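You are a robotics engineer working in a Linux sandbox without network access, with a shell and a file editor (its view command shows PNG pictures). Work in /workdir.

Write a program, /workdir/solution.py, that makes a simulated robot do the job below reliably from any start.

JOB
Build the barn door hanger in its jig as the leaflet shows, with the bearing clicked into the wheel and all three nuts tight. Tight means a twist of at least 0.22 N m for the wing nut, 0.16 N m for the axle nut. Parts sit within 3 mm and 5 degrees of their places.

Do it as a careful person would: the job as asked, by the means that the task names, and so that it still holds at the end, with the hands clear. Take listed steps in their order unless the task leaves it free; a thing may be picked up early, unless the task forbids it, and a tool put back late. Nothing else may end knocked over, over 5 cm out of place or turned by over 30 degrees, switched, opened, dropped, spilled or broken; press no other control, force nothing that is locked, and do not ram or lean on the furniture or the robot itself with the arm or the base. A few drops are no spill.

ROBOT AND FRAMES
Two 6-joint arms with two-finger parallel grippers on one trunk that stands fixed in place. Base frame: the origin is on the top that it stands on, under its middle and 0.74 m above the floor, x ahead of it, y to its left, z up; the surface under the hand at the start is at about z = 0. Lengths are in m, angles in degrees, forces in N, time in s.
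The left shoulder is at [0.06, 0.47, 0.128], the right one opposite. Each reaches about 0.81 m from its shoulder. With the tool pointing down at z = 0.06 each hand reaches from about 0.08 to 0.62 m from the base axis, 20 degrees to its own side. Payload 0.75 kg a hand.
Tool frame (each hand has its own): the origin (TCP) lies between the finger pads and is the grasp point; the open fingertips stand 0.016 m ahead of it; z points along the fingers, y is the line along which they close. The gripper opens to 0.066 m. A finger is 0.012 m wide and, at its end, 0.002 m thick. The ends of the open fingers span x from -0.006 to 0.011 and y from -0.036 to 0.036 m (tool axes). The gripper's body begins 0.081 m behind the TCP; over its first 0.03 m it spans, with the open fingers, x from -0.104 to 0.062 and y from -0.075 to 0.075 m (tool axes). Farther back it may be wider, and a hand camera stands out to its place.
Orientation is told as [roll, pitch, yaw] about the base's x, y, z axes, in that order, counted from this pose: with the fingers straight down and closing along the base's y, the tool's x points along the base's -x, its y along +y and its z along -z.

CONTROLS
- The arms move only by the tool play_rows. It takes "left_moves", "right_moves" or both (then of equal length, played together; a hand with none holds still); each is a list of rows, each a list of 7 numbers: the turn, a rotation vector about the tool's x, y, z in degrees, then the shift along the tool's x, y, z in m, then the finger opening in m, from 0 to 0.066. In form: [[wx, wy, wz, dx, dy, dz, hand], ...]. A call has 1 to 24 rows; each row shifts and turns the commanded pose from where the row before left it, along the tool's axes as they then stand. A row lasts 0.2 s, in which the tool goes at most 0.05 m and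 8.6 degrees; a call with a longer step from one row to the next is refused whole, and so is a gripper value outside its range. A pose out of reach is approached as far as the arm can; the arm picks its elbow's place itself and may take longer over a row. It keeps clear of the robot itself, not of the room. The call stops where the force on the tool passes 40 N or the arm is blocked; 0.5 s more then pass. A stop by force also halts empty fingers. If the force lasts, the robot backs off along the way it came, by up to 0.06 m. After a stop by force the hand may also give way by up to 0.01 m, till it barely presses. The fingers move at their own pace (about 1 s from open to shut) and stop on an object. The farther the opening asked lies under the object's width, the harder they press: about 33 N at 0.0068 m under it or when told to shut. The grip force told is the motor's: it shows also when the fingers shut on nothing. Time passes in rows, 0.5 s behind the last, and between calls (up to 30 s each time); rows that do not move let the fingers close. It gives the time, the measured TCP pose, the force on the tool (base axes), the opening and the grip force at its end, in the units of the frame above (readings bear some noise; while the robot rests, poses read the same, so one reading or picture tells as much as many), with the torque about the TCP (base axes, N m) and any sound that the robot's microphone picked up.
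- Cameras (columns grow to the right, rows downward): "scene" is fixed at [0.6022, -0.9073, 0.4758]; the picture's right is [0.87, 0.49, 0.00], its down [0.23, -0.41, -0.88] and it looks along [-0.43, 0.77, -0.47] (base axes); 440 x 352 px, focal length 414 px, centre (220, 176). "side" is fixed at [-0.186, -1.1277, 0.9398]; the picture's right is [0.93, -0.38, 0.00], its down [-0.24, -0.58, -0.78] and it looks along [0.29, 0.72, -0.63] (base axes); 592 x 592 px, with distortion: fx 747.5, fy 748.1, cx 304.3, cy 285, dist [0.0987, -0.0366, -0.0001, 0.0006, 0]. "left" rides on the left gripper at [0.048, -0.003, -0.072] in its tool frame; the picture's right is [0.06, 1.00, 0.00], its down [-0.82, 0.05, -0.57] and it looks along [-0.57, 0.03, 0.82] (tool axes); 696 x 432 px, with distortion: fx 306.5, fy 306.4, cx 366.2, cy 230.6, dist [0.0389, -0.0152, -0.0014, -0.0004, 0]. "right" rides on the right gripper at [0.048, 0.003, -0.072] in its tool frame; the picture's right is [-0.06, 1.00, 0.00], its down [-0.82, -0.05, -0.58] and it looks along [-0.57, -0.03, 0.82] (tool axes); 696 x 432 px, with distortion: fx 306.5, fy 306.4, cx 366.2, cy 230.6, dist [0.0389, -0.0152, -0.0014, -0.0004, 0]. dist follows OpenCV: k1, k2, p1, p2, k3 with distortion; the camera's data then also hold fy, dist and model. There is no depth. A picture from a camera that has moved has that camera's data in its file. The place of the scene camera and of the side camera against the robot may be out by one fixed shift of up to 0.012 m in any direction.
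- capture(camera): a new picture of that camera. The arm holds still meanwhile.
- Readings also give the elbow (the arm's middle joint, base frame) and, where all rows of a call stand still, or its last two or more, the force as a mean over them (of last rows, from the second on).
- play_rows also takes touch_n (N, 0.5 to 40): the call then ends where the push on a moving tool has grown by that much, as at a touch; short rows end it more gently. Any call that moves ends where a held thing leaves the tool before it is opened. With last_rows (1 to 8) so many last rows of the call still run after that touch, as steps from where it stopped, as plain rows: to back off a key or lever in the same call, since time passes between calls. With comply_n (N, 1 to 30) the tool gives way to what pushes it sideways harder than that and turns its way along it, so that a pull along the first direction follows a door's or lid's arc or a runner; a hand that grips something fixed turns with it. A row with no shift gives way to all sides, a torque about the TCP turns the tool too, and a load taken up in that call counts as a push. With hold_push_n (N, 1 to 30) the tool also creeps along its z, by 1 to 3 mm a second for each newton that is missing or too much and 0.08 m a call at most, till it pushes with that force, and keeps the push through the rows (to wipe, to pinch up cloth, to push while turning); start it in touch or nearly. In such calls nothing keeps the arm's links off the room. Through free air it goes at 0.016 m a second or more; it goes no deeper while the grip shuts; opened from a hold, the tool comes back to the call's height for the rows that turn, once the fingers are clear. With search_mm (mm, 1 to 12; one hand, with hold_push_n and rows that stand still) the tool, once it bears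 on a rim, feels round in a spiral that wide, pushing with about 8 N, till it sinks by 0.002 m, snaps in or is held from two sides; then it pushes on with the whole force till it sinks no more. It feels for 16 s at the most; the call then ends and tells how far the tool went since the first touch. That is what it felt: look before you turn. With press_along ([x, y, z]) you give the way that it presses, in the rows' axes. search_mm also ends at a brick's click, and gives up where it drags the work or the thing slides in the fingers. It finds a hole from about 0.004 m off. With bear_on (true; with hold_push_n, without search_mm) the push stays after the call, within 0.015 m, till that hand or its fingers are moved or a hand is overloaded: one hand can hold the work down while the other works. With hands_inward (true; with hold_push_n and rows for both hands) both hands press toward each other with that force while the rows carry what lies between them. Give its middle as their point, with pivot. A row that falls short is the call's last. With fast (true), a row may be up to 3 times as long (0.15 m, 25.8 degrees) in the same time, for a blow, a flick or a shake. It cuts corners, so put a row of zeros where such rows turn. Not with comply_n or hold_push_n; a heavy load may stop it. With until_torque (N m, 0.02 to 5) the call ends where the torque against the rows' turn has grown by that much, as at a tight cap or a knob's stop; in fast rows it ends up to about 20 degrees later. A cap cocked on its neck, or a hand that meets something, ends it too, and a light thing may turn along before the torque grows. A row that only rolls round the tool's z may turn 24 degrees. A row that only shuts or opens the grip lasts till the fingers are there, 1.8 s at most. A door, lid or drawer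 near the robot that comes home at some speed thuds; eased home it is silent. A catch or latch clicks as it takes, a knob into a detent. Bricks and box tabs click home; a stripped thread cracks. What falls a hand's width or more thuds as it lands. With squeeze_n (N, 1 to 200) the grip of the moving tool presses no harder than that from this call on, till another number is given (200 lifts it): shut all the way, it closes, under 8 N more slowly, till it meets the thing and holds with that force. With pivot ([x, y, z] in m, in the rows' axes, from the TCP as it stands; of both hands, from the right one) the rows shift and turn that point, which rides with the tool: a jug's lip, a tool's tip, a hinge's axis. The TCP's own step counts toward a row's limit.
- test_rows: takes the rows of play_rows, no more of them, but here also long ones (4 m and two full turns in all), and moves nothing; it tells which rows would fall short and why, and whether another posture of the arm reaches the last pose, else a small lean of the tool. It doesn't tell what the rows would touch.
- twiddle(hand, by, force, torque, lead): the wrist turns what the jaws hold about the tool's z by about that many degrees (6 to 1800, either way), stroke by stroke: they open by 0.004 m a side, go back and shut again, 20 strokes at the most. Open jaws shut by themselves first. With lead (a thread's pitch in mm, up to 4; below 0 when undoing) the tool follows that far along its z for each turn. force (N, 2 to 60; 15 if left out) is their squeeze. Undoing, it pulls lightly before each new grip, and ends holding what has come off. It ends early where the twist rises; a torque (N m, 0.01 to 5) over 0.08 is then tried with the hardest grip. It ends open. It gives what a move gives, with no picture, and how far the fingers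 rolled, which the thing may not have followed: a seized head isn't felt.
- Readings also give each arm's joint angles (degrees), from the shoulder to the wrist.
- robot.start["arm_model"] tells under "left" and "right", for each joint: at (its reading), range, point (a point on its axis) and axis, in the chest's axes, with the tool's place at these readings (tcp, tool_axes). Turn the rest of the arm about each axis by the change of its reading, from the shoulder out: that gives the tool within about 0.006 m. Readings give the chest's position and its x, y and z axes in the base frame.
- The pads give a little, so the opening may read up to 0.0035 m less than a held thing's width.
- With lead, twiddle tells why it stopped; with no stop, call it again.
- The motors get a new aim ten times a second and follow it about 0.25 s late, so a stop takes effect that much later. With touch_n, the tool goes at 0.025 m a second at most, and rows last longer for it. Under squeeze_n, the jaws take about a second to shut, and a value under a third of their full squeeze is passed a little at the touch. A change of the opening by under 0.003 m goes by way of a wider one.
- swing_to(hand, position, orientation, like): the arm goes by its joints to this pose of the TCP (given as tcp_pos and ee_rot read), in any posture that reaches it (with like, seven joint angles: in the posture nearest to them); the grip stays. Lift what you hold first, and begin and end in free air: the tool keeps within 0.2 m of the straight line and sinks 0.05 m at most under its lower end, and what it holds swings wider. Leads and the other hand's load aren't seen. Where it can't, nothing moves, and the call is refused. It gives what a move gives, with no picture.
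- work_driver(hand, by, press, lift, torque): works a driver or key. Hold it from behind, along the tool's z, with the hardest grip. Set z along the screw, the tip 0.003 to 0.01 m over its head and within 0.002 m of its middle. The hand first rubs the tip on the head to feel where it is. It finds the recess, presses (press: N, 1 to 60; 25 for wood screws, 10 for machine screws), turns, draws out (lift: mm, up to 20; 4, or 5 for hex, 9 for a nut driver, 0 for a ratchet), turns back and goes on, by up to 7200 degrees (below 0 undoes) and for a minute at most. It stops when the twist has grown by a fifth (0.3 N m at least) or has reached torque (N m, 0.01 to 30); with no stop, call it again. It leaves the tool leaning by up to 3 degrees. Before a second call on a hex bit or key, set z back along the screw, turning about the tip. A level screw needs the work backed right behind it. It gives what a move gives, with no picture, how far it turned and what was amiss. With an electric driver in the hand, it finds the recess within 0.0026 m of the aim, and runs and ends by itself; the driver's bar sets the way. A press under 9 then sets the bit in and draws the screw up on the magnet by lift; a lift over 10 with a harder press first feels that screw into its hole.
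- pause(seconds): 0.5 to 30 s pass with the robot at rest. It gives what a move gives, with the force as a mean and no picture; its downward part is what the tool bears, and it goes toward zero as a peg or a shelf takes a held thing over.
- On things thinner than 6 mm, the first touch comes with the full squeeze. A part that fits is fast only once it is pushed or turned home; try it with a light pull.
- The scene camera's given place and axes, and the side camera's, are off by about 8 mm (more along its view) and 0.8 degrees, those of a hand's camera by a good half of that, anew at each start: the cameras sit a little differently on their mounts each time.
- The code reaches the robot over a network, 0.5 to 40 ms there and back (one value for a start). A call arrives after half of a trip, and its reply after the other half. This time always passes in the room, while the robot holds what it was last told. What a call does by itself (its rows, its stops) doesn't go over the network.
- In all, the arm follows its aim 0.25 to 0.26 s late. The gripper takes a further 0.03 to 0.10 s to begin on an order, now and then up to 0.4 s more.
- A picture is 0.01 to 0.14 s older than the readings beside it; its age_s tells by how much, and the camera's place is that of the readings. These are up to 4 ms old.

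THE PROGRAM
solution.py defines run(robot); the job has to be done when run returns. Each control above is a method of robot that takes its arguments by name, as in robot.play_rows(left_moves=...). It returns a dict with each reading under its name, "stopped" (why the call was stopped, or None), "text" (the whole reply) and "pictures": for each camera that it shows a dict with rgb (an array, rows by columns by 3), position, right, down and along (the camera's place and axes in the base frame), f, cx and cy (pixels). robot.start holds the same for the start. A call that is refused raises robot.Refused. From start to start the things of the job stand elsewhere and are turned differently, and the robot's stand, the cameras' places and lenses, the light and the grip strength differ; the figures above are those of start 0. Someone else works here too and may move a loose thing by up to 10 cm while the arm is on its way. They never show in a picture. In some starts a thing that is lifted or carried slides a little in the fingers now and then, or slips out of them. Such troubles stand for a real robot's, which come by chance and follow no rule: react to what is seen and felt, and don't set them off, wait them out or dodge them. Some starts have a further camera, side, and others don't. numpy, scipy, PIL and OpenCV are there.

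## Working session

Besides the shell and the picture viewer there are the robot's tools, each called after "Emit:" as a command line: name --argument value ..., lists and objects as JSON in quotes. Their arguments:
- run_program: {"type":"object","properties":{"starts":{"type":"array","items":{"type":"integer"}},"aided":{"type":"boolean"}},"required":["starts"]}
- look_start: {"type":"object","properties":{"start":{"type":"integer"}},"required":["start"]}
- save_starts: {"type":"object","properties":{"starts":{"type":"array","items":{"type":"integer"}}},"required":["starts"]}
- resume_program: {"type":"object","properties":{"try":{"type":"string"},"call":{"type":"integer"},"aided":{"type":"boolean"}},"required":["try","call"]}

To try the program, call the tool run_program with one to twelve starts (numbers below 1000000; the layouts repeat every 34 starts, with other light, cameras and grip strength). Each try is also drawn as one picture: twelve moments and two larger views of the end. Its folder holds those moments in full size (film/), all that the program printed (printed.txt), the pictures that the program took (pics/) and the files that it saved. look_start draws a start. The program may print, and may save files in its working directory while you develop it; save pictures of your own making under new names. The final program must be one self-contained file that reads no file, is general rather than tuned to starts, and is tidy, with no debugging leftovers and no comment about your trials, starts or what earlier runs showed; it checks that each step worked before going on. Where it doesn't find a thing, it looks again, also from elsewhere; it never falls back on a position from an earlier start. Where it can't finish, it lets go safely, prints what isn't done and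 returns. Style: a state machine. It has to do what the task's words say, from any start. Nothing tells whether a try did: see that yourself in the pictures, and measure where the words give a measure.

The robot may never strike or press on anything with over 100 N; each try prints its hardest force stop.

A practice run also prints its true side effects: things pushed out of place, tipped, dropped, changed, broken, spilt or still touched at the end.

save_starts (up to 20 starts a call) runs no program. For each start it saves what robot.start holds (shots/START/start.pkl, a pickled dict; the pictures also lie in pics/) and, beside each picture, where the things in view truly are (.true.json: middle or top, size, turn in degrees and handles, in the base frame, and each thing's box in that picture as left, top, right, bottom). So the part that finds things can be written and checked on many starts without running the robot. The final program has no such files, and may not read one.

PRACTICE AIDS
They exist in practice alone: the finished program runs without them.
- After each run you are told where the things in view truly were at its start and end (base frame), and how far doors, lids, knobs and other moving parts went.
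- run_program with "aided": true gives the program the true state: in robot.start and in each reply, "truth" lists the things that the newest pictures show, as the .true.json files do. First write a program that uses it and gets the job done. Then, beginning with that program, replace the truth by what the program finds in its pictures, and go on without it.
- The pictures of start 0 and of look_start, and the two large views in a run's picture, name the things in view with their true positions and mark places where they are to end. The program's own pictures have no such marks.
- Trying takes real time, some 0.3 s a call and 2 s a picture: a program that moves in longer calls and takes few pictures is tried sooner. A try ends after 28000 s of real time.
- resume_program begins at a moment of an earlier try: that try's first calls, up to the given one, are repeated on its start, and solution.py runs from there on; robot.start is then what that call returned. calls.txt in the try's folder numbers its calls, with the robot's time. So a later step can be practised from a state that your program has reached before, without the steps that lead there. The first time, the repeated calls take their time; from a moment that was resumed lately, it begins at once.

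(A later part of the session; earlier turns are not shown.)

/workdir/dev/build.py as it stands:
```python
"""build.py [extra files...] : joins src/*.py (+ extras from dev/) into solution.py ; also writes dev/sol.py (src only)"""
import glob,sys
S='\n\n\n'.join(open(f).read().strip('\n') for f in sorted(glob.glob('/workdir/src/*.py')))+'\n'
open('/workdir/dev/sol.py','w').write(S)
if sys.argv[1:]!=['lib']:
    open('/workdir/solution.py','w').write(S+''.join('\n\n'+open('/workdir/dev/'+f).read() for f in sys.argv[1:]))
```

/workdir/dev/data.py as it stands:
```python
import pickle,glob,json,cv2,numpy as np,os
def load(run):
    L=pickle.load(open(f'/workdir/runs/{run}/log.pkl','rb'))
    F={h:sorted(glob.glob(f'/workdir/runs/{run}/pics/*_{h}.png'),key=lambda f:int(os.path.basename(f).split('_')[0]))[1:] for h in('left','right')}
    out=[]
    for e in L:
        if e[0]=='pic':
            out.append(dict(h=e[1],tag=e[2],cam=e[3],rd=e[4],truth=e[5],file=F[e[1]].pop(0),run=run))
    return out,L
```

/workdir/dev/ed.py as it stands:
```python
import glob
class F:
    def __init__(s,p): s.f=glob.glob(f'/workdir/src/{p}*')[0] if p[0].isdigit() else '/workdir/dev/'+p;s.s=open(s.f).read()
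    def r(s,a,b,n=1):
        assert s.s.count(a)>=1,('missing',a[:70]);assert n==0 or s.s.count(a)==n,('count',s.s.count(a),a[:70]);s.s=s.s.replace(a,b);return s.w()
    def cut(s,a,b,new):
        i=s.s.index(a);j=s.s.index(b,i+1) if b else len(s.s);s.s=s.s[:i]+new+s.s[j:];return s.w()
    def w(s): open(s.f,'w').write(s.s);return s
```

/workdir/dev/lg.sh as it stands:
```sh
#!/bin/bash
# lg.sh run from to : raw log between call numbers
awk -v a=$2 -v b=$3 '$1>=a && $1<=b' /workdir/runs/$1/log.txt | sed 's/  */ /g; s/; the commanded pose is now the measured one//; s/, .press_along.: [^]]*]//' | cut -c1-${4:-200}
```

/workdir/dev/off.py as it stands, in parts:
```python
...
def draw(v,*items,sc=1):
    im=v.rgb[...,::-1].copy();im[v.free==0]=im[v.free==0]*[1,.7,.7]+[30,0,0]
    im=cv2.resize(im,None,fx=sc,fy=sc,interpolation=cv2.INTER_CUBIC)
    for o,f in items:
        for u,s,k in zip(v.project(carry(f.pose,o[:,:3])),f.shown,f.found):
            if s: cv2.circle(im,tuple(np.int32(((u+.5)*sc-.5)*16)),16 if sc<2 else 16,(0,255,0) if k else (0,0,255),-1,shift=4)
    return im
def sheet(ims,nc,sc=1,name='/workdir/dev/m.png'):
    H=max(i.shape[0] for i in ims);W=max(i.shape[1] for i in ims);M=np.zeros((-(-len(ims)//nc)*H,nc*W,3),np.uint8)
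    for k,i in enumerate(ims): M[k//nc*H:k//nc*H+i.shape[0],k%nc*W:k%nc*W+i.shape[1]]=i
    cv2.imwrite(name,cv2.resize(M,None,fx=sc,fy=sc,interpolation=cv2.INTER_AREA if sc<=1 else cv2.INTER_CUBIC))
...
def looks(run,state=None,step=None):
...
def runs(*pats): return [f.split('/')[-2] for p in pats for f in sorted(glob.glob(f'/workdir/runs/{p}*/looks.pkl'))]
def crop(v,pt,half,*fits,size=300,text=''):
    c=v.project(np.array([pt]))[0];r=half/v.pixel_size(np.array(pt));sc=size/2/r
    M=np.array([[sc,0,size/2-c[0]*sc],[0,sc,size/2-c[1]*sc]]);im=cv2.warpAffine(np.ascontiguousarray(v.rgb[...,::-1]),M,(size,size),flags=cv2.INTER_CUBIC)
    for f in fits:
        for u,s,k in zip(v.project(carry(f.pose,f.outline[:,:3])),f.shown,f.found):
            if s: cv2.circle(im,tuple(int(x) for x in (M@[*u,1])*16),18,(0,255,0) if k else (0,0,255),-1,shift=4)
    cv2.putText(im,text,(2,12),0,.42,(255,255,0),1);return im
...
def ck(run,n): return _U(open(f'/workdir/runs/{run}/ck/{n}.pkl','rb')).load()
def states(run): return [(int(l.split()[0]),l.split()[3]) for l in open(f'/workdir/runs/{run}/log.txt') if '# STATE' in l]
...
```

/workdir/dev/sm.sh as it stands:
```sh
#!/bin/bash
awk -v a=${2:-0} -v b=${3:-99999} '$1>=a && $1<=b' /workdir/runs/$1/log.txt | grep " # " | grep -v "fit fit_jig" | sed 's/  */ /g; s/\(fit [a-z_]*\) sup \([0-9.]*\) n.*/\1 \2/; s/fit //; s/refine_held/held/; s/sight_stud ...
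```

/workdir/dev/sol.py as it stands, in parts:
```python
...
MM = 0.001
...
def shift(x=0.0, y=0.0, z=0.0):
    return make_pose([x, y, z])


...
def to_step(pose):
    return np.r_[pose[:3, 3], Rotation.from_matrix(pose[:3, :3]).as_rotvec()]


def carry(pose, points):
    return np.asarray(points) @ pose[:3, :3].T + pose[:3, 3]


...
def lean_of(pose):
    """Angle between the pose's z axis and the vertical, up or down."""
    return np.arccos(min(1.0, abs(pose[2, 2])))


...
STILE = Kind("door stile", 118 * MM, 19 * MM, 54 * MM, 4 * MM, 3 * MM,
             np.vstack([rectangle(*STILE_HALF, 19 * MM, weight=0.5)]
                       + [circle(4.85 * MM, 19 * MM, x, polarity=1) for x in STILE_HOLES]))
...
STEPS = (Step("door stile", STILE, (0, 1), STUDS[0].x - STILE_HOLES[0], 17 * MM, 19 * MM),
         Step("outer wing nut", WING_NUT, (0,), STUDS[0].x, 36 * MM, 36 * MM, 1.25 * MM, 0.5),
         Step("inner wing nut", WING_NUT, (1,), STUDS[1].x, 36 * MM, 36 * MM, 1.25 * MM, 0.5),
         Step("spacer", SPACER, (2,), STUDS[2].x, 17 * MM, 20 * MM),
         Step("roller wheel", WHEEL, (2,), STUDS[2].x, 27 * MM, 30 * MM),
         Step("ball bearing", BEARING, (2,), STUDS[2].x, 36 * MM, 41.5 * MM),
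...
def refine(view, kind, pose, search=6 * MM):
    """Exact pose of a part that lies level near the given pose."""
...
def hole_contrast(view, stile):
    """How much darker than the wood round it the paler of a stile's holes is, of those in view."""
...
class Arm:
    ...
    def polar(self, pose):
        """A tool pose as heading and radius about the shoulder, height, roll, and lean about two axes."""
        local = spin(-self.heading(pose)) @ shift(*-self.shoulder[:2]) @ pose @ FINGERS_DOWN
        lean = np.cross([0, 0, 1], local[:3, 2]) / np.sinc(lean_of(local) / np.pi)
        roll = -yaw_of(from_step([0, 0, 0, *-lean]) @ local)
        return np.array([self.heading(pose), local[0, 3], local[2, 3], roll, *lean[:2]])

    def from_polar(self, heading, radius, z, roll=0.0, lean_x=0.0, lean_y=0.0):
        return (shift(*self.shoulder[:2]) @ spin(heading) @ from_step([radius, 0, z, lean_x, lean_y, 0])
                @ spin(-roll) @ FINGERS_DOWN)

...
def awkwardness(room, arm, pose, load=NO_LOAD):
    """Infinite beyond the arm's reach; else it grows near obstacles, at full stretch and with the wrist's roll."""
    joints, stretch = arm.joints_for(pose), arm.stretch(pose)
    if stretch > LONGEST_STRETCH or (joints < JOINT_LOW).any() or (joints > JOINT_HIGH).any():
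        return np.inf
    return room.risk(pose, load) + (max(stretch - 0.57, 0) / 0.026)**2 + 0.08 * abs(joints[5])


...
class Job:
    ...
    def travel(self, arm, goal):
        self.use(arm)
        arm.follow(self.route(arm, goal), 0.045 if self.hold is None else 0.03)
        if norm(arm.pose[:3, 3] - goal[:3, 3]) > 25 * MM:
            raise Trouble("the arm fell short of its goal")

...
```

```bash
cd /workdir && python3 dev/rep.py 028; dev/sm.sh 028_start130 470 565 | cut -c1-200; dev/lg.sh 028_start130 490 550 130 | grep -v "#" | grep -v "nudge<sink<\(regrip\|insert\)\|allows\|look<"
```

```text
120 cal 2.38 Fz 17.0 INSERT:rolle | RELAY:inner@249 APPRO:inner@261 AIM:inner@276
130 cal 2.36 Fz 19.0 CLICK:ball | seek:door@124 REGRI:ball@453 seek:washe@525 REGRI:washe@533 RECOV:washe@541

486 CHECK ss 0.71; ss 0.59; find_on_stud 0.47; height 35.1;
489 CHOOSE plan right cost 5.02 [ 51.58 125.99 25.36 0.58 0.3 30. ];
490 APPROACH refine 0.61; refine 0.38;
494 GRASP held 0.50; hold [ 0.4 0.37 17.53] under 45.4 yaw -132.2;
510 AIM held 0.51; ss 0.84; ss 0.45; plan right cost 0.00 [ 75.51 329.46 79.71 1.42 0.05 31.79]; hold [ 0.6 -0.09 17.67] under 75.9 yaw -132.2;
516 INSERT under 48.9 off [ 1.82 4. -16.12];
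528 RELEASE 
530 CHECK ss 0.85; ss 0.55; find_on_stud 0.29; height 68.1;
533 REGRIP EXC Trouble('the fingers closed to 0 mm, not on the washer');
541 RECOVER 
542 RELEASE 
544 CHECK ss 0.70; ss 0.75; find_on_stud 0.40; height 44.9;
547 CHOOSE plan right cost 0.22 [ 24.36 258.59 19. -5.64 0. 0. ];
548 APPROACH refine 0.64;
552 GRASP held 0.57; hold [ 0.25 0.18 18.45] under 40.6 yaw -150.5;
562 AIM 

491 587s r travel<approach 8 | 149.4 -349.1 56.6 | 0.0 28.6 51.7 |F -2 1 2 |T -0.11 |g 65.8 0 
495 589s r move<grasp 1 | 143.4 -367.7 36.6 | -0.5 29.2 46.4 |F 1 2 3 |T 0.18 |g 34.6 0 
496 590s r nudge<settle<grasp 1 | 143.6 -364.5 36.2 | -0.5 29.6 45.8 |F -3 -6 1 |T 0.16 |g 34.6 0 
497 590s r nudge<sink<grasp 1 | 143.3 -364.5 29.1 | -0.5 29.2 45.8 |F 2 -1 4 |T 0.14 |g 34.6 0 
498 591s r nudge<sink<grasp 1 | 142.7 -364.5 25.0 | -0.5 29.2 45.8 |F 2 -1 4 |T 0.18 |g 34.6 0 
499 592s r nudge<sink<grasp 1 | 142.3 -365.1 22.9 | -0.5 29.1 45.8 |F 2 0 4 |T 0.05 |g 34.6 0 
500 593s r nudge<sink<grasp 1 | 142.1 -365.3 21.5 | -0.5 29.1 45.8 |F 1 -0 4 |T 0.09 |g 34.6 0 
501 598s r set_grip<close_on<grasp 2 | 141.6 -365.1 21.5 | -0.6 29.2 45.2 |F 2 -0 8 |T -0.30 |g 27.6 25 
502 600s r set_grip<close_on<grasp 2 | 142.2 -365.6 21.8 | -0.6 29.2 44.8 |F 0 -2 2 |T 0.07 |g 35.4 0 
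503 601s r nudge<close_on<grasp 1 | 141.8 -365.4 21.4 | -0.7 29.4 45.4 |F -3 -6 1 |T -0.01 |g 35.4 0 
504 607s r set_grip<close_on<grasp 2 | 141.8 -365.5 22.1 | -1.2 29.7 44.7 |F -0 -5 5 |T -0.38 |g 25.7 25 
505 608s r set_grip<close_on<grasp 2 | 142.3 -365.5 22.1 | -1.2 29.6 44.4 |F -0 -1 1 |T 0.05 |g 35.6 0 
506 609s r nudge<close_on<grasp 1 | 141.7 -365.7 22.5 | -1.2 29.8 44.7 |F -1 -2 -4 |T -0.18 |g 35.6 0 
507 612s r set_grip<close_on<grasp 2 | 142.1 -366.3 24.3 | -1.3 30.2 44.8 |F -1 -5 4 |T -0.18 |g 21.1 25 
508 612s r move<grasp 2 | 156.1 -350.3 56.0 | -1.2 30.4 45.2 |F 0 0 -5 |T -0.11 |g 21.1 25 
512 617s r travel<aim 14 | 142.2 -128.0 94.2 | -1.4 30.2 73.7 |F -2 -10 -1 |T -0.08 |g 21.1 25 
515 618s r move<aim 1 | 142.9 -141.2 87.2 | -1.5 30.9 74.2 |F 1 10 -3 |T -0.17 |g 21.1 25 
516 619s r move<aim 1 | 141.8 -143.8 85.9 | -1.1 29.9 73.9 |F 2 11 -1 |T 0.14 |g 21.1 25 
525 642s r insert 2 | 143.0 -141.6 65.2 | -0.8 30.0 73.6 |F 1 2 13 |T 0.07 |g 21.3 25 {'hold_push_n': 8, 'search_mm': 4} {'the rig
526 642s r nudge<sink<lower 1 | 143.1 -140.7 61.7 | -0.8 29.4 73.7 |F 0 3 13 |T 0.04 |g 21.3 24 
527 643s r nudge<sink<lower 1 | 143.2 -140.5 60.5 | -0.8 29.2 73.7 |F -0 3 13 |T 0.00 |g 21.1 25 
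528 644s r nudge<sink<lower 1 | 143.4 -140.3 59.1 | -0.8 28.9 73.7 |F 0 1 14 |T 0.02 |g 21.1 25 
529 646s r set_grip<release 2 | 143.3 -140.4 59.2 | -0.8 29.0 73.7 |F 0 1 0 |T 0.03 |g 34.8 0 
530 647s r move<rise<release 2 | 143.4 -139.1 80.4 | -0.8 29.0 73.7 |F -0 2 -5 |T 0.07 |g 34.8 0 
531 648s r travel<check 3 | 138.4 -156.5 102.2 | -0.9 29.2 73.5 |F 4 9 -2 |T 0.05 |g 65.8 0 
535 651s r travel<come_over_stud<regrip 8 | 141.8 -146.5 89.4 | -0.5 -1.7 75.3 |F 3 8 -1 |T -0.15 |g 34.8 0 
536 652s r move<come_over_stud<regrip 1 | 140.1 -147.4 93.4 | -0.1 -2.5 76.0 |F 1 9 -2 |T -0.07 |g 34.8 0 
541 656s r set_grip<close_on<regrip 2 | 144.3 -149.1 80.9 | 0.1 -3.4 75.4 |F 1 -1 2 |T 0.01 |g 0.0 20 
542 656s r recover 1 | 144.2 -149.1 80.8 | 0.1 -3.4 75.4 |F 0 -1 3 |T 0.02 |g 0.0 20 
543 658s r set_grip<release 2 | 143.7 -148.8 80.8 | 0.0 -3.4 75.7 |F 1 0 3 |T -0.02 |g 35.1 0 
544 659s r move<rise<release 1 | 143.2 -149.7 92.8 | -0.1 -3.5 75.6 |F 1 0 -5 |T 0.06 |g 35.1 0 
545 660s r travel<check 3 | 137.5 -167.6 104.6 | 0.0 -3.7 75.9 |F 1 8 -1 |T -0.15 |g 66.0 0 
549 664s r travel<approach 14 | 300.5 -359.1 52.9 | -0.4 -1.9 29.9 |F 6 6 -1 |T -0.09 |g 66.0 0 
```

```bash
cd /workdir/dev && cat > v1.py <<'E'
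"""v1.py run half n... : crops round the step's stud (or the part) of looks n"""
from off import *
run=sys.argv[1];half=float(sys.argv[2])*1e-3;ns=[int(x) for x in sys.argv[3:]];ims=[]
for l,v in looks(run):
    if l['n'] in ns:
        st=STEPS[min(l['step'],7)]
        pt=l['part'][:3,3] if l['state']=='approach' else carry(l['jig'],[st.x,0,st.seat+0.008]) if l['state'] in('check','aim') else l['tool'][:3,3]
        ims.append(crop(v,pt,half,text=f"{l['n']} {l['state']}") if half else v.rgb[...,::-1])
sheet(ims,4 if half else 2)
E
python3 v1.py 028_start130 40 514 532 533 546 547 452 453; ./sm.sh 028_start130 430 490 | cut -c1-160;  ./lg.sh 028_start130 516 525 420 | grep -v "#"
```

```text
 held 0.47; ss 0.72; ss 0.61; plan right cost 0.00 [ 75.64 326.33 85.04 0.66 -0.33 0.52]; hold [ 3.16 -0.19 20.07] under 75.8 yaw -120.4;
435 INSERT under 46.0 off [ 0.18 0.45 -19.03];
448 RELEASE 
450 CHECK ss 0.71; ss 0.55; find_on_stud 0.59; height 46.5;
453 REGRIP 
463 RELEASE 
465 CHECK ss 0.70; ss 0.48; find_on_stud 0.50; height 37.0;
468 CLICK 
486 CHECK ss 0.71; ss 0.59; find_on_stud 0.47; height 35.1;
489 CHOOSE plan right cost 5.02 [ 51.58 125.99 25.36 0.58 0.3 30. ];
490 APPROACH 

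516 619s r move<aim 1 | 141.8 -143.8 85.9 | -1.1 29.9 73.9 |F 2 11 -1 |T 0.14 |g 21.1 25 
517 620s r nudge<sink<insert 1 | 141.4 -144.3 82.2 | -1.1 29.5 73.8 |F 1 7 -0 |T 0.12 |g 21.1 25 
518 620s r nudge<sink<insert 1 | 141.4 -145.0 79.6 | -1.0 29.4 73.8 |F 1 5 1 |T 0.13 |g 21.1 25 
519 621s r nudge<sink<insert 1 | 141.6 -143.1 80.5 | -1.0 29.3 73.6 |F -2 -9 1 |T 0.12 |g 21.1 25 
520 622s r nudge<sink<insert 1 | 141.4 -143.0 79.7 | -1.0 29.3 73.6 |F -1 4 2 |T -0.02 |g 21.1 25 
521 623s r nudge<sink<insert 1 | 141.3 -144.0 78.3 | -1.0 29.4 73.6 |F -0 5 2 |T -0.04 |g 21.1 24 
522 623s r nudge<sink<insert 1 | 141.3 -144.4 76.8 | -1.0 29.2 73.6 |F 0 3 2 |T -0.03 |g 21.1 25 
523 624s r nudge<sink<insert 1 | 142.0 -144.7 75.0 | -1.0 29.1 73.5 |F -1 4 4 |T -0.06 |g 21.1 25 
524 625s r nudge<sink<insert 1 | 142.0 -144.7 74.9 | -1.0 29.1 73.5 |F 1 5 9 |T 0.10 |g 21.1 24 
525 642s r insert 2 | 143.0 -141.6 65.2 | -0.8 30.0 73.6 |F 1 2 13 |T 0.07 |g 21.3 25 {'hold_push_n': 8, 'search_mm': 4} {'the right tool went since the first touch': '[0.001, 0.0035, -0.0094]'}
```

View /workdir/dev/m.png

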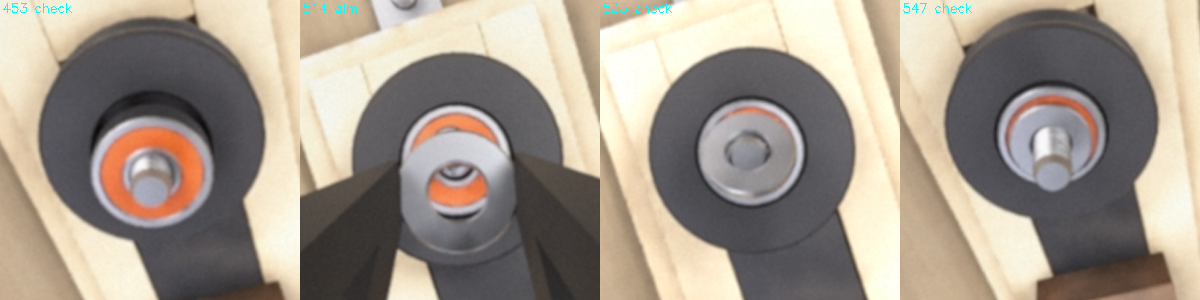

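```bash
cd /workdir/dev && python3 - <<'E'
from ed import F
f=F('60')
f.r('''    asides = [(-kind.width / 2 - 7 * MM, 0, 0), (-kind.width / 2 - 2 * MM, 0, 0.5)]
''','''    rim = kind.width / 2 + 20 * MM * lean_of(hold)
    asides = [(-rim - 7 * MM, 0, 0), (-rim - 2 * MM, 0, 0.5)]
''')
f=F('70')
f.r('''        self.travel(arm, shift(z=12 * MM) @ arm.pose @ shift(20 * MM))
''','''        upright = shift(z=12 * MM) @ arm.from_polar(*arm.polar(arm.pose)[:4]) @ shift(20 * MM)
        as_it_is = shift(z=12 * MM) @ arm.pose @ shift(20 * MM)
        self.travel(arm, upright if awkwardness(self.room, arm, upright) < 1.5 else as_it_is)
''')
f.r('''        height = (inv(jig) @ found.pose)[2, 3]
''','''        height = min((inv(jig) @ found.pose)[2, 3], step.top - 3 * MM)
''')
E
cd .. && python3 dev/build.py h.py g.py
```

```text
(no output)
```

Emit:
run_program --starts '[136,137,138,139,140,142,147,148,149,151,152,153]'

```text
start 136: the program ran to its end; ended at 728 s after 576 calls; force stops 0; side effects: none; picture: runs/029_start136/film.png
truly, at the start (base frame, m): door stile middle [0.427, 0.069, 0.01], turned 115.0 degrees; spacer middle [0.222, -0.354, 0.005], turned -58.0 degrees; roller wheel middle [0.051, -0.293, 0.008], turned -180.0 degrees; washer middle [0.195, -0.425, 0.015], turned -90.0 degrees; wing nut middle [0.184, 0.324, 0.01], turned 31.0 degrees; wing nut middle [0.139, 0.135, 0.01], turned -94.0 degrees; ball bearing middle [0.291, -0.438, 0.005], turned -31.0 degrees; axle nut middle [0.115, -0.185, 0.007], turned -89.0 degrees; hanger strap middle [0.195, -0.099, 0.039], turned -90.0 degrees; leaflet middle [0.52, -0.419, 0.133], turned -96.0 degrees
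truly, at the end (base frame, m): door stile middle [0.196, -0.015, 0.026], turned -90.0 degrees; spacer middle [0.194, -0.206, 0.022], turned -23.0 degrees; roller wheel middle [0.195, -0.207, 0.035], turned 152.0 degrees; washer middle [0.194, -0.207, 0.047], turned -27.0 degrees; wing nut middle [0.195, -0.076, 0.046], turned -10.0 degrees; wing nut middle [0.195, 0.004, 0.046], turned 6.0 degrees; ball bearing middle [0.195, -0.207, 0.041], turned 14.0 degrees; axle nut middle [0.194, -0.207, 0.056], turned 96.0 degrees; leaflet middle [0.52, -0.419, 0.133], turned -96.0 degrees
door stile: done
outer wing nut: done
inner wing nut: done
spacer: done
roller wheel: done
ball bearing: done
washer: done
axle nut: done
the hanger is built

start 137: the program ran to its end; ended at 696 s after 569 calls; force stops 0; side effects: none; picture: runs/029_start137/film.png
truly, at the start (base frame, m): door stile middle [0.488, 0.126, 0.01], turned 177.0 degrees; spacer middle [0.378, -0.049, 0.005], turned -143.0 degrees; roller wheel middle [0.164, -0.28, 0.008], turned 81.0 degrees; washer middle [0.245, -0.375, 0.015], turned -90.0 degrees; wing nut middle [0.13, 0.055, 0.01], turned -2.0 degrees; wing nut middle [0.248, 0.274, 0.01], turned -151.0 degrees; ball bearing middle [0.526, -0.044, 0.005], turned -179.0 degrees; axle nut middle [0.238, -0.286, 0.007], turned -156.0 degrees; hanger strap middle [0.245, -0.049, 0.039], turned -90.0 degrees; leaflet middle [0.595, -0.416, 0.133], turned -99.0 degrees
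truly, at the end (base frame, m): door stile middle [0.246, 0.034, 0.026], turned -91.0 degrees; spacer middle [0.245, -0.157, 0.022], turned -167.0 degrees; roller wheel middle [0.245, -0.156, 0.035], turned 78.0 degrees; wing nut middle [0.245, -0.026, 0.046], turned 143.0 degrees; wing nut middle [0.245, 0.054, 0.046], turned -168.0 degrees; ball bearing middle [0.245, -0.156, 0.041], turned -165.0 degrees; axle nut middle [0.244, -0.157, 0.056], turned 12.0 degrees; leaflet middle [0.595, -0.416, 0.133], turned -99.0 degrees
door stile: done
outer wing nut: done
inner wing nut: done
spacer: done
roller wheel: done
ball bearing: done
washer: done
axle nut: done
the hanger is built

start 138: the program ran to its end; ended at 708 s after 581 calls; force stops 0; side effects: none; picture: runs/029_start138/film.png
truly, at the start (base frame, m): door stile middle [0.482, 0.044, 0.01], turned -85.0 degrees; spacer middle [0.481, -0.106, 0.005], turned 26.0 degrees; roller wheel middle [0.345, -0.131, 0.008], turned 27.0 degrees; washer middle [0.245, -0.425, 0.015], turned -90.0 degrees; wing nut middle [0.328, -0.045, 0.01], turned 163.0 degrees; wing nut middle [0.12, 0.129, 0.01], turned -47.0 degrees; ball bearing middle [0.384, -0.436, 0.005], turned -43.0 degrees; axle nut middle [0.354, -0.348, 0.007], turned 92.0 degrees; hanger strap middle [0.245, -0.099, 0.039], turned -90.0 degrees; leaflet middle [0.588, -0.463, 0.133], turned -100.0 degrees
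truly, at the end (base frame, m): door stile middle [0.246, -0.016, 0.026], turned -90.0 degrees; spacer middle [0.244, -0.207, 0.022], turned 52.0 degrees; roller wheel middle [0.244, -0.207, 0.035], turned 37.0 degrees; washer middle [0.244, -0.207, 0.047], turned -34.0 degrees; wing nut middle [0.245, -0.076, 0.046], turned -46.0 degrees; wing nut middle [0.245, 0.004, 0.046], turned 8.0 degrees; ball bearing middle [0.244, -0.207, 0.041], turned 1.0 degrees; axle nut middle [0.244, -0.207, 0.056], turned -77.0 degrees; leaflet middle [0.588, -0.463, 0.133], turned -100.0 degrees
door stile: done
outer wing nut: done
inner wing nut: done
spacer: done
roller wheel: done
ball bearing: done
washer: done
axle nut: done
the hanger is built

start 139: the program ran to its end; ended at 702 s after 577 calls; force stops 0; side effects: none; picture: runs/029_start139/film.png
truly, at the start (base frame, m): door stile middle [0.399, 0.092, 0.01], turned -144.0 degrees; spacer middle [0.309, -0.386, 0.005], turned 90.0 degrees; roller wheel middle [0.323, -0.154, 0.008], turned 74.0 degrees; washer middle [0.195, -0.425, 0.015], turned -90.0 degrees; wing nut middle [0.225, 0.259, 0.01], turned -89.0 degrees; wing nut middle [0.094, 0.126, 0.01], turned -129.0 degrees; ball bearing middle [0.332, -0.084, 0.005], turned -100.0 degrees; axle nut middle [0.316, -0.293, 0.007], turned 148.0 degrees; hanger strap middle [0.195, -0.099, 0.039], turned -90.0 degrees; leaflet middle [0.535, -0.433, 0.133], turned -96.0 degrees
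truly, at the end (base frame, m): door stile middle [0.196, -0.015, 0.026], turned -92.0 degrees; spacer middle [0.194, -0.206, 0.022], turned 135.0 degrees; roller wheel middle [0.194, -0.206, 0.035], turned 91.0 degrees; washer middle [0.194, -0.206, 0.047], turned -28.0 degrees; wing nut middle [0.195, 0.004, 0.046], turned 5.0 degrees; wing nut middle [0.195, -0.076, 0.046], turned -129.0 degrees; ball bearing middle [0.194, -0.206, 0.041], turned -100.0 degrees; axle nut middle [0.194, -0.207, 0.056], turned -29.0 degrees; leaflet middle [0.535, -0.433, 0.133], turned -96.0 degrees
door stile: done
outer wing nut: done
screw: the inner wing nut does not run down
inner wing nut: done
spacer: done
roller wheel: done
ball bearing: done
washer: done
axle nut: done
the hanger is built

start 140: the program ran to its end; ended at 701 s after 575 calls; force stops 0; side effects: none; picture: runs/029_start140/film.png
truly, at the start (base frame, m): door stile middle [0.319, 0.175, 0.01], turned 166.0 degrees; spacer middle [0.322, -0.251, 0.005], turned -55.0 degrees; roller wheel middle [0.31, -0.328, 0.008], turned 61.0 degrees; washer middle [0.2, -0.427, 0.015], turned -88.0 degrees; wing nut middle [0.309, 0.016, 0.01], turned -43.0 degrees; wing nut middle [0.261, 0.372, 0.01], turned -161.0 degrees; ball bearing middle [0.28, -0.048, 0.005], turned -102.0 degrees; axle nut middle [0.26, -0.114, 0.007], turned -144.0 degrees; hanger strap middle [0.195, -0.099, 0.039], turned -90.0 degrees; leaflet middle [0.515, -0.43, 0.133], turned -91.0 degrees
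truly, at the end (base frame, m): door stile middle [0.196, -0.014, 0.026], turned -90.0 degrees; spacer middle [0.195, -0.206, 0.022], turned -37.0 degrees; roller wheel middle [0.195, -0.206, 0.035], turned 93.0 degrees; washer middle [0.195, -0.206, 0.047], turned -23.0 degrees; wing nut middle [0.195, 0.005, 0.046], turned 5.0 degrees; wing nut middle [0.195, -0.075, 0.046], turned -170.0 degrees; ball bearing middle [0.195, -0.206, 0.041], turned -85.0 degrees; axle nut middle [0.195, -0.206, 0.056], turned -112.0 degrees; leaflet middle [0.515, -0.43, 0.133], turned -91.0 degrees
door stile: done
outer wing nut: done
inner wing nut: done
spacer: done
roller wheel: done
ball bearing: done
washer: done
axle nut: done
the hanger is built

start 142: the program ran to its end; ended at 701 s after 565 calls; force stops 0; side effects: none; picture: runs/029_start142/film.png
truly, at the start (base frame, m): door stile middle [0.357, 0.044, 0.01], turned -148.0 degrees; spacer middle [0.345, -0.224, 0.005], turned -21.0 degrees; roller wheel middle [0.015, -0.181, 0.008], turned 63.0 degrees; washer middle [0.195, -0.425, 0.015], turned -90.0 degrees; wing nut middle [0.266, 0.168, 0.01], turned 136.0 degrees; wing nut middle [0.062, 0.106, 0.01], turned 176.0 degrees; ball bearing middle [0.311, -0.08, 0.005], turned 84.0 degrees; axle nut middle [0.298, -0.195, 0.007], turned 109.0 degrees; hanger strap middle [0.195, -0.099, 0.039], turned -90.0 degrees; leaflet middle [0.519, -0.432, 0.133], turned -95.0 degrees
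truly, at the end (base frame, m): door stile middle [0.195, -0.015, 0.026], turned -91.0 degrees; spacer middle [0.195, -0.206, 0.022], turned -5.0 degrees; roller wheel middle [0.195, -0.206, 0.035], turned 35.0 degrees; washer middle [0.195, -0.207, 0.047], turned -28.0 degrees; wing nut middle [0.195, 0.005, 0.046], turned -178.0 degrees; wing nut middle [0.195, -0.075, 0.046], turned -158.0 degrees; ball bearing middle [0.195, -0.206, 0.041], turned 86.0 degrees; axle nut middle [0.194, -0.206, 0.056], turned -81.0 degrees; leaflet middle [0.519, -0.432, 0.133], turned -95.0 degrees
door stile: done
outer wing nut: done
inner wing nut: done
spacer: done
roller wheel: done
ball bearing: done
washer: done
axle nut: done
the hanger is built

start 147: the program ran to its end; ended at 776 s after 650 calls; force stops 0; side effects: none; picture: runs/029_start147/film.png
truly, at the start (base frame, m): door stile middle [0.46, -0.009, 0.01], turned -175.0 degrees; spacer middle [0.472, -0.111, 0.005], turned 7.0 degrees; roller wheel middle [0.359, -0.252, 0.008], turned 36.0 degrees; washer middle [0.246, -0.375, 0.015], turned -95.0 degrees; wing nut middle [0.09, 0.041, 0.01], turned -22.0 degrees; wing nut middle [0.188, 0.187, 0.01], turned 109.0 degrees; ball bearing middle [0.38, -0.169, 0.005], turned -166.0 degrees; axle nut middle [0.142, -0.297, 0.007], turned 35.0 degrees; hanger strap middle [0.245, -0.049, 0.039], turned -90.0 degrees; leaflet middle [0.582, -0.401, 0.133], turned -101.0 degrees
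truly, at the end (base frame, m): door stile middle [0.246, 0.034, 0.026], turned -91.0 degrees; spacer middle [0.245, -0.156, 0.022], turned 21.0 degrees; roller wheel middle [0.244, -0.157, 0.035], turned 48.0 degrees; wing nut middle [0.245, -0.026, 0.046], turned 8.0 degrees; wing nut middle [0.245, 0.054, 0.046], turned -169.0 degrees; ball bearing middle [0.244, -0.157, 0.041], turned -152.0 degrees; axle nut middle [0.244, -0.157, 0.056], turned -176.0 degrees; leaflet middle [0.582, -0.401, 0.133], turned -101.0 degrees
door stile: done
outer wing nut: done
inner wing nut: done
spacer: done
roller wheel: done
ball bearing: done
washer: done
axle nut: done
the hanger is built

start 148: the program ran to its end; ended at 720 s after 572 calls; force stops 0; side effects: none; picture: runs/029_start148/film.png
truly, at the start (base frame, m): door stile middle [0.371, 0.028, 0.01], turned 159.0 degrees; spacer middle [0.072, -0.237, 0.005], turned -42.0 degrees; roller wheel middle [0.299, -0.196, 0.008], turned 146.0 degrees; washer middle [0.195, -0.425, 0.015], turned -90.0 degrees; wing nut middle [0.305, 0.173, 0.01], turned -107.0 degrees; wing nut middle [0.276, 0.277, 0.01], turned -92.0 degrees; ball bearing middle [0.333, -0.357, 0.005], turned 88.0 degrees; axle nut middle [0.451, -0.152, 0.007], turned 17.0 degrees; hanger strap middle [0.195, -0.099, 0.039], turned -90.0 degrees; leaflet middle [0.54, -0.463, 0.133], turned -98.0 degrees
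truly, at the end (base frame, m): door stile middle [0.196, -0.016, 0.026], turned -91.0 degrees; spacer middle [0.195, -0.207, 0.022], turned -69.0 degrees; roller wheel middle [0.195, -0.207, 0.035], turned 165.0 degrees; washer middle [0.195, -0.207, 0.047], turned -26.0 degrees; wing nut middle [0.195, -0.076, 0.046], turned -16.0 degrees; wing nut middle [0.195, 0.004, 0.046], turned 6.0 degrees; ball bearing middle [0.195, -0.207, 0.041], turned 122.0 degrees; axle nut middle [0.194, -0.207, 0.056], turned -178.0 degrees; leaflet middle [0.54, -0.463, 0.133], turned -98.0 degrees
door stile: done
outer wing nut: done
screw: the fingers closed to 7 mm, not on the wing nut
inner wing nut: done
spacer: done
roller wheel: done
ball bearing: done
washer: done
axle nut: done
the hanger is built

start 149: the program ran to its end; ended at 762 s after 601 calls; force stops 0; side effects: none; picture: runs/029_start149/film.png
truly, at the start (base frame, m): door stile middle [0.069, -0.224, 0.01], turned 87.0 degrees; spacer middle [0.061, 0.241, 0.005], turned -30.0 degrees; roller wheel middle [0.31, -0.34, 0.008], turned 89.0 degrees; washer middle [-0.014, 0.163, 0.015], turned 135.0 degrees; wing nut middle [0.5, -0.187, 0.01], turned -109.0 degrees; wing nut middle [0.421, 0.001, 0.01], turned -44.0 degrees; ball bearing middle [0.079, 0.118, 0.005], turned 166.0 degrees; axle nut middle [0.141, 0.166, 0.007], turned 29.0 degrees; hanger strap middle [0.216, -0.068, 0.039], turned 135.0 degrees
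truly, at the end (base frame, m): door stile middle [0.275, -0.128, 0.026], turned 135.0 degrees; spacer middle [0.141, 0.008, 0.022], turned 5.0 degrees; roller wheel middle [0.14, 0.008, 0.035], turned 139.0 degrees; washer middle [0.14, 0.008, 0.047], turned -168.0 degrees; wing nut middle [0.289, -0.141, 0.046], turned -47.0 degrees; wing nut middle [0.233, -0.085, 0.046], turned 141.0 degrees; ball bearing middle [0.14, 0.008, 0.041], turned 162.0 degrees; axle nut middle [0.14, 0.008, 0.056], turned 175.0 degrees
door stile: done
outer wing nut: done
inner wing nut: done
spacer: done
roller wheel: done
ball bearing: done
washer: done
axle nut: done
the hanger is built

start 151: the program ran to its end; ended at 746 s after 584 calls; force stops 0; side effects: none; picture: runs/029_start151/film.png
truly, at the start (base frame, m): door stile middle [0.363, 0.112, 0.01], turned 90.0 degrees; spacer middle [0.282, -0.031, 0.005], turned 104.0 degrees; roller wheel middle [0.289, -0.258, 0.008], turned 77.0 degrees; wing nut middle [0.418, 0.295, 0.01], turned 16.0 degrees; wing nut middle [0.093, 0.054, 0.01], turned 157.0 degrees; ball bearing middle [0.371, -0.168, 0.005], turned 116.0 degrees; axle nut middle [0.325, -0.338, 0.007], turned -21.0 degrees; hanger strap middle [0.195, -0.099, 0.039], turned -90.0 degrees; leaflet middle [0.529, -0.441, 0.133], turned -99.0 degrees
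truly, at the end (base frame, m): door stile middle [0.196, -0.015, 0.026], turned -91.0 degrees; spacer middle [0.195, -0.206, 0.022], turned 101.0 degrees; roller wheel middle [0.195, -0.206, 0.035], turned 95.0 degrees; wing nut middle [0.195, 0.005, 0.046], turned 0.0 degrees; wing nut middle [0.195, -0.075, 0.046], turned -31.0 degrees; ball bearing middle [0.195, -0.206, 0.041], turned 136.0 degrees; axle nut middle [0.194, -0.206, 0.056], turned 164.0 degrees; leaflet middle [0.529, -0.441, 0.133], turned -99.0 degrees
door stile: done
outer wing nut: done
inner wing nut: done
spacer: done
roller wheel: done
ball bearing: done
washer: done
axle nut: done
the hanger is built

start 152: the program ran to its end; ended at 731 s after 584 calls; force stops 0; side effects: none; picture: runs/029_start152/film.png
truly, at the start (base frame, m): door stile middle [0.378, 0.095, 0.01], turned 180.0 degrees; spacer middle [0.412, -0.158, 0.005], turned -127.0 degrees; roller wheel middle [0.016, -0.2, 0.008], turned -75.0 degrees; washer middle [0.195, -0.425, 0.015], turned -90.0 degrees; wing nut middle [0.208, 0.209, 0.01], turned 116.0 degrees; wing nut middle [0.322, -0.03, 0.01], turned -98.0 degrees; ball bearing middle [0.387, -0.082, 0.005], turned -49.0 degrees; axle nut middle [0.287, -0.24, 0.007], turned 127.0 degrees; hanger strap middle [0.195, -0.099, 0.039], turned -90.0 degrees; leaflet middle [0.515, -0.403, 0.133], turned -91.0 degrees
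truly, at the end (base frame, m): door stile middle [0.196, -0.016, 0.026], turned -90.0 degrees; spacer middle [0.195, -0.206, 0.022], turned -120.0 degrees; roller wheel middle [0.195, -0.206, 0.035], turned -118.0 degrees; wing nut middle [0.195, 0.005, 0.046], turned -174.0 degrees; wing nut middle [0.195, -0.075, 0.046], turned -33.0 degrees; ball bearing middle [0.195, -0.206, 0.041], turned -43.0 degrees; axle nut middle [0.194, -0.206, 0.056], turned -72.0 degrees; leaflet middle [0.517, -0.403, 0.133], turned -91.0 degrees
door stile: done
outer wing nut: done
inner wing nut: done
spacer: done
roller wheel: done
ball bearing: done
washer: done
aim: stopped in row 10 (right hand): the held thing left the tool; the commanded pose is now the measured one
axle nut: done
the hanger is built

start 153: the program ran to its end; ended at 347 s after 284 calls; force stops 0; side effects: none; picture: runs/029_start153/film.png
truly, at the start (base frame, m): door stile middle [0.139, 0.145, 0.01], turned 164.0 degrees; spacer middle [0.477, -0.409, 0.005], turned 156.0 degrees; roller wheel middle [0.282, -0.151, 0.008], turned -46.0 degrees; washer middle [0.37, -0.444, 0.015], turned -49.0 degrees; wing nut middle [0.14, -0.102, 0.01], turned 44.0 degrees; wing nut middle [-0.026, 0.125, 0.01], turned 101.0 degrees; ball bearing middle [0.233, -0.544, 0.005], turned 0.0 degrees; axle nut middle [0.451, -0.301, 0.007], turned -34.0 degrees; hanger strap middle [0.137, -0.215, 0.039], turned -45.0 degrees; leaflet middle [0.621, -0.229, 0.133], turned -57.0 degrees
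truly, at the end (base frame, m): door stile middle [0.139, 0.145, 0.01], turned 164.0 degrees; spacer middle [0.477, -0.409, 0.005], turned 156.0 degrees; roller wheel middle [0.282, -0.151, 0.008], turned -46.0 degrees; washer middle [0.37, -0.444, 0.015], turned -49.0 degrees; wing nut middle [0.14, -0.102, 0.01], turned 44.0 degrees; wing nut middle [-0.026, 0.125, 0.01], turned 101.0 degrees; ball bearing middle [0.233, -0.544, 0.005], turned 0.0 degrees; axle nut middle [0.451, -0.301, 0.007], turned -34.0 degrees
giving up at the door stile: too many tries to survey
not done: door stile, outer wing nut, inner wing nut, spacer, roller wheel, ball bearing, washer, axle nut
```

```bash
cd /workdir && python3 dev/rep.py 029; dev/sm.sh 029_start153 | cut -c1-220; grep -h "EXC" runs/029_start1{39,48,52}/log.txt; grep "allows" runs/029_start153/log.txt | grep -v "every row" | cut -c1-260 | head -5
```

```text
136 cal 1.82 Fz 17.0 CLICK:ball | SEARC:space@347 APPRO:space@352 seek:ball@452
137 cal 2.29 Fz 14.0 CLICK:ball | 
138 cal 2.13 Fz 16.0 CLICK:ball | 
139 cal 1.59 Fz 17.0 CLICK:ball | seek:door@123 RECOV:inner@288 REGRI:inner@294 OOR:washe@478
140 cal 1.92 Fz 20.0 CLICK:ball | SEARC:space@335 APPRO:space@340 OOR:washe@474
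142 cal 2.37 Fz 21.0 INSERT:ball | seek:outer@169
147 cal 2.15 Fz 15.0 CLICK:ball | 
148 cal 1.52 Fz 15.0 CLICK:ball | seek:door@120 RECOV:inner@303 REGRI:inner@309
149 cal 1.73 Fz 16.0 INSERT:inner | seek:door@116 RELAY:inner@234 APPRO:inner@245 AIM:inner@264 seek:ball@458
151 cal 2.09 Fz 16.0 CLICK:ball | seek:axle@546
152 cal 2.14 Fz 17.0 CLICK:ball | RECOV:axle@505 SEARC:axle@508 APPRO:axle@513 AIM:axle@528 seek:axle@542
153 cal 1.55 Fz -8.0 SURVEY:door | SEARC:door@100 SURVE:door@116 SURVE:door@172 SURVE:door@228

0 SURVEY 
56 CALIBRATE cal [1.19 1.55 0.55 0.6 1.17 0.97 0.74 0.38 0.76 0.46] [ 0.54 -0.33 -0.07 -1.63 0.01 5.43 -0.07 0.01 0.02] [ 0.39 0.27 0.18 -3.19 1.08 -0.64 0.1;
93 TAKE_STOCK parts door stile[134. 145. 0.] roller wheel[ 280. -157. 0.] spacer[ 471. -415. 0.] washer[ 366. -450. 13.] axle nut[ 446. -309. 0.] ball bearing[;
93 CHOOSE plan right cost 3.89 [ 82.71 617.29 20.86 -69.77 28.15 -10.37];
96 APPROACH refine 0.29;
100 SEARCH refine 0.80; refine 0.54; refine 0.80; refine 0.54; refine 0.79; refine 0.54; refine 0.79; refine 0.26; refine 0.89; refine 0.61; refine 0.88; refine 0.62; refine 0.91; refine 0.64; refine 0.84; refine 0.57; r
115 CHOOSE plan right cost 3.89 [ 82.71 617.29 20.86 -69.77 28.15 -10.37];
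116 SURVEY 
172 TAKE_STOCK parts roller wheel[ 280. -158. 0.] spacer[ 470. -416. 0.] ball bearing[ 229. -549. 0.] washer[ 365. -450. 13.] axle nut[ 445. -308. 0.] wing nut;
172 CHOOSE plan right cost 3.89 [ 82.71 617.29 20.86 -69.77 28.15 -10.37];
172 SURVEY 
228 TAKE_STOCK parts roller wheel[ 281. -158. 0.] ball bearing[ 228. -549. 0.] spacer[ 471. -415. 0.] washer[ 366. -449. 13.] axle nut[ 446. -309. 0.] wing nut;
228 CHOOSE plan right cost 3.89 [ 82.71 617.29 20.86 -69.77 28.15 -10.37];
228 SURVEY 
284 TAKE_STOCK parts roller wheel[ 280. -157. 0.] spacer[ 471. -415. 0.] washer[ 366. -449. 13.] ball bearing[ 229. -549. 0.] axle nut[ 446. -308. 0.] wing nut;
284 CHOOSE plan right cost 3.89 [ 82.71 617.29 20.86 -69.77 28.15 -10.37];
284 FINISH 

288 # EXC Trouble('the inner wing nut does not run down')
303 # EXC Trouble('the fingers closed to 7 mm, not on the wing nut')
505 # EXC Trouble('stopped in row 10 (right hand): the held thing left the tool; the commanded pose is now the measured one')
```

```bash
cd /workdir/dev && cat > x.py <<'E'
from off import *
ims=[]
for l,v in looks('029_start153','approach'):
    f=refine(v,STILE,l['part'],0.016);print(f.support,hole_contrast(v,f.pose),to_step(inv(l['part'])@f.pose)*1e3)
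    ims.append(draw(v,(f.outline,f)))
for run in runs('026','027','028','029'):
  for l,v in looks(run,'approach',0):
    if ck(run,[n for n,s in states(run) if n<l['n']][-1])[0].step.kind is STILE:
      f=refine(v,STILE,l['part'],0.016);print('%.2f/%.2f'%(f.support,hole_contrast(v,f.pose)),end=' ')
sheet(ims,2)
E
python3 x.py; ./lg.sh 029_start139 276 289 150 | grep -v "#"; ./lg.sh 029_start148 290 304 150 | grep -v "#"
```

```text
0.2868217054263566 -0.19784802 [-11.34   8.    -0.53  -0.06   0.19  63.34]
0.86/1.63 0.85/1.65 0.80/1.25 0.83/1.46 0.87/1.74 0.78/1.25 0.81/1.34 0.89/1.26 0.91/1.60 0.78/1.21 0.81/1.71 0.81/1.80 0.68/1.61 0.87/1.40 0.81/1.68 0.86/1.24 0.71/1.54 0.84/0.98 0.82/1.48 0.83/1.36 0.84/1.37 0.89/1.43 0.76/1.44 0.81/2.04 0.85/1.37 0.80/1.51 0.82/1.14 0.85/1.45 0.29/-0.20 276 360s l nudge<settle<roll_back 1 | 201.6 -68.7 64.9 | 4.1 0.4 68.6 |F 0 -2 1 |T -0.04 |g 49.5 0 
277 361s l nudge<settle<roll_back 1 | 201.5 -68.3 65.0 | 4.2 0.4 68.5 |F 3 -8 -0 |T -0.12 |g 49.5 0 
278 362s l nudge<settle<roll_back 1 | 200.7 -68.2 64.8 | 4.2 0.3 68.7 |F 3 -6 -1 |T -0.18 |g 49.5 0 
279 363s l nudge<settle<roll_back 1 | 199.5 -68.3 65.0 | 4.2 0.3 68.8 |F 4 -17 1 |T -0.11 |g 49.5 0 
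280 364s l set_grip<roll_back<screw 2 | 199.4 -67.6 65.3 | 4.4 0.1 68.7 |F -1 5 -0 |T -0.08 |g 14.5 31 
281 367s l roll<screw 9 | 197.2 -70.9 64.5 | -3.7 -0.9 -110.5 |F 1 -6 -1 |T 0.16 |g 14.3 31 {'until_torque': 0.15} 
282 370s l roll_back<screw 9 | 196.4 -68.3 64.4 | 4.2 0.3 67.7 |F 4 -12 -0 |T -0.11 |g 49.2 0 
283 371s l nudge<settle<roll_back 1 | 198.3 -67.9 64.6 | 4.2 0.3 68.3 |F 0 -1 -0 |T 0.10 |g 49.2 0 
284 372s l set_grip<roll_back<screw 2 | 198.8 -68.3 64.1 | 4.2 0.5 68.3 |F 5 -19 4 |T 0.18 |g 14.5 31 
285 375s l roll<screw 8 | 198.0 -70.3 64.6 | -4.0 -1.0 -111.1 |F -4 9 0 |T 0.18 |g 14.5 31 {'until_torque': 0.15} 
286 377s l roll_back<screw 9 | 198.5 -67.3 62.3 | 4.3 0.4 67.4 |F 1 -5 -1 |T -0.13 |g 49.5 0 
287 379s l set_grip<roll_back<screw 2 | 199.8 -66.0 62.2 | 4.4 0.1 68.2 |F 1 -6 -0 |T -0.13 |g 14.5 31 
288 382s l roll<screw 8 | 197.0 -72.0 64.2 | -3.8 -1.4 -110.9 |F -4 6 -5 |T 0.16 |g 14.3 31 {'until_torque': 0.15} 
289 383s l recover 1 | 196.9 -72.0 64.1 | -3.8 -1.4 -111.2 |F -2 -1 -3 |T 0.13 |g 14.3 31 
290 390s l set_grip<roll_back<screw 2 | 185.8 -83.0 64.7 | -2.2 1.8 2.9 |F 1 -6 -0 |T -0.09 |g 14.4 25 
291 394s l roll<screw 8 | 186.6 -82.9 64.4 | 2.1 -1.8 -175.9 |F -2 6 -0 |T 0.12 |g 14.4 25 {'until_torque': 0.15} 
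292 396s l roll_back<screw 9 | 186.7 -81.1 63.6 | -1.7 1.7 3.0 |F -0 2 -1 |T -0.06 |g 49.3 0 
293 397s l nudge<settle<roll_back 1 | 187.2 -83.9 61.4 | -2.1 1.6 3.5 |F -4 20 -2 |T -0.09 |g 49.3 0 
294 398s l nudge<settle<roll_back 1 | 187.5 -85.5 64.0 | -2.4 1.6 3.5 |F -4 21 -2 |T -0.09 |g 49.3 0 
295 399s l nudge<settle<roll_back 1 | 187.2 -84.2 64.1 | -2.0 1.7 3.6 |F 2 -4 -2 |T -0.10 |g 49.3 0 
296 400s l set_grip<roll_back<screw 2 | 187.1 -83.9 64.2 | -1.9 1.7 3.6 |F 2 -6 0 |T -0.07 |g 14.4 25 
297 404s l roll<screw 9 | 185.6 -83.5 63.7 | 1.7 -1.7 -176.1 |F -4 14 -0 |T 0.11 |g 14.4 25 {'until_torque': 0.15} 
298 407s l roll_back<screw 9 | 185.9 -85.2 64.9 | -2.2 1.5 2.6 |F 3 -11 2 |T -0.08 |g 49.7 0 
299 407s l nudge<settle<roll_back 1 | 186.5 -84.5 61.7 | -2.1 1.5 3.0 |F 4 -18 1 |T 0.08 |g 49.7 0 
300 408s l nudge<settle<roll_back 1 | 187.1 -83.2 60.0 | -1.8 1.5 3.0 |F 5 -21 -0 |T 0.11 |g 49.7 0 
301 409s l nudge<settle<roll_back 1 | 186.9 -82.6 61.1 | -1.6 1.6 3.0 |F -2 10 -4 |T -0.04 |g 49.7 0 
302 410s l nudge<settle<roll_back 1 | 187.1 -82.8 64.0 | -1.7 1.6 3.0 |F -2 13 -3 |T -0.06 |g 49.7 0 
303 411s l set_grip<roll_back<screw 2 | 187.1 -83.7 69.3 | -1.9 1.5 3.0 |F -2 9 0 |T -0.03 |g 6.8 25 
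304 412s l recover 1 | 187.1 -83.7 69.3 | -1.9 1.5 3.0 |F -1 9 -1 |T -0.02 |g 6.8 25 
```

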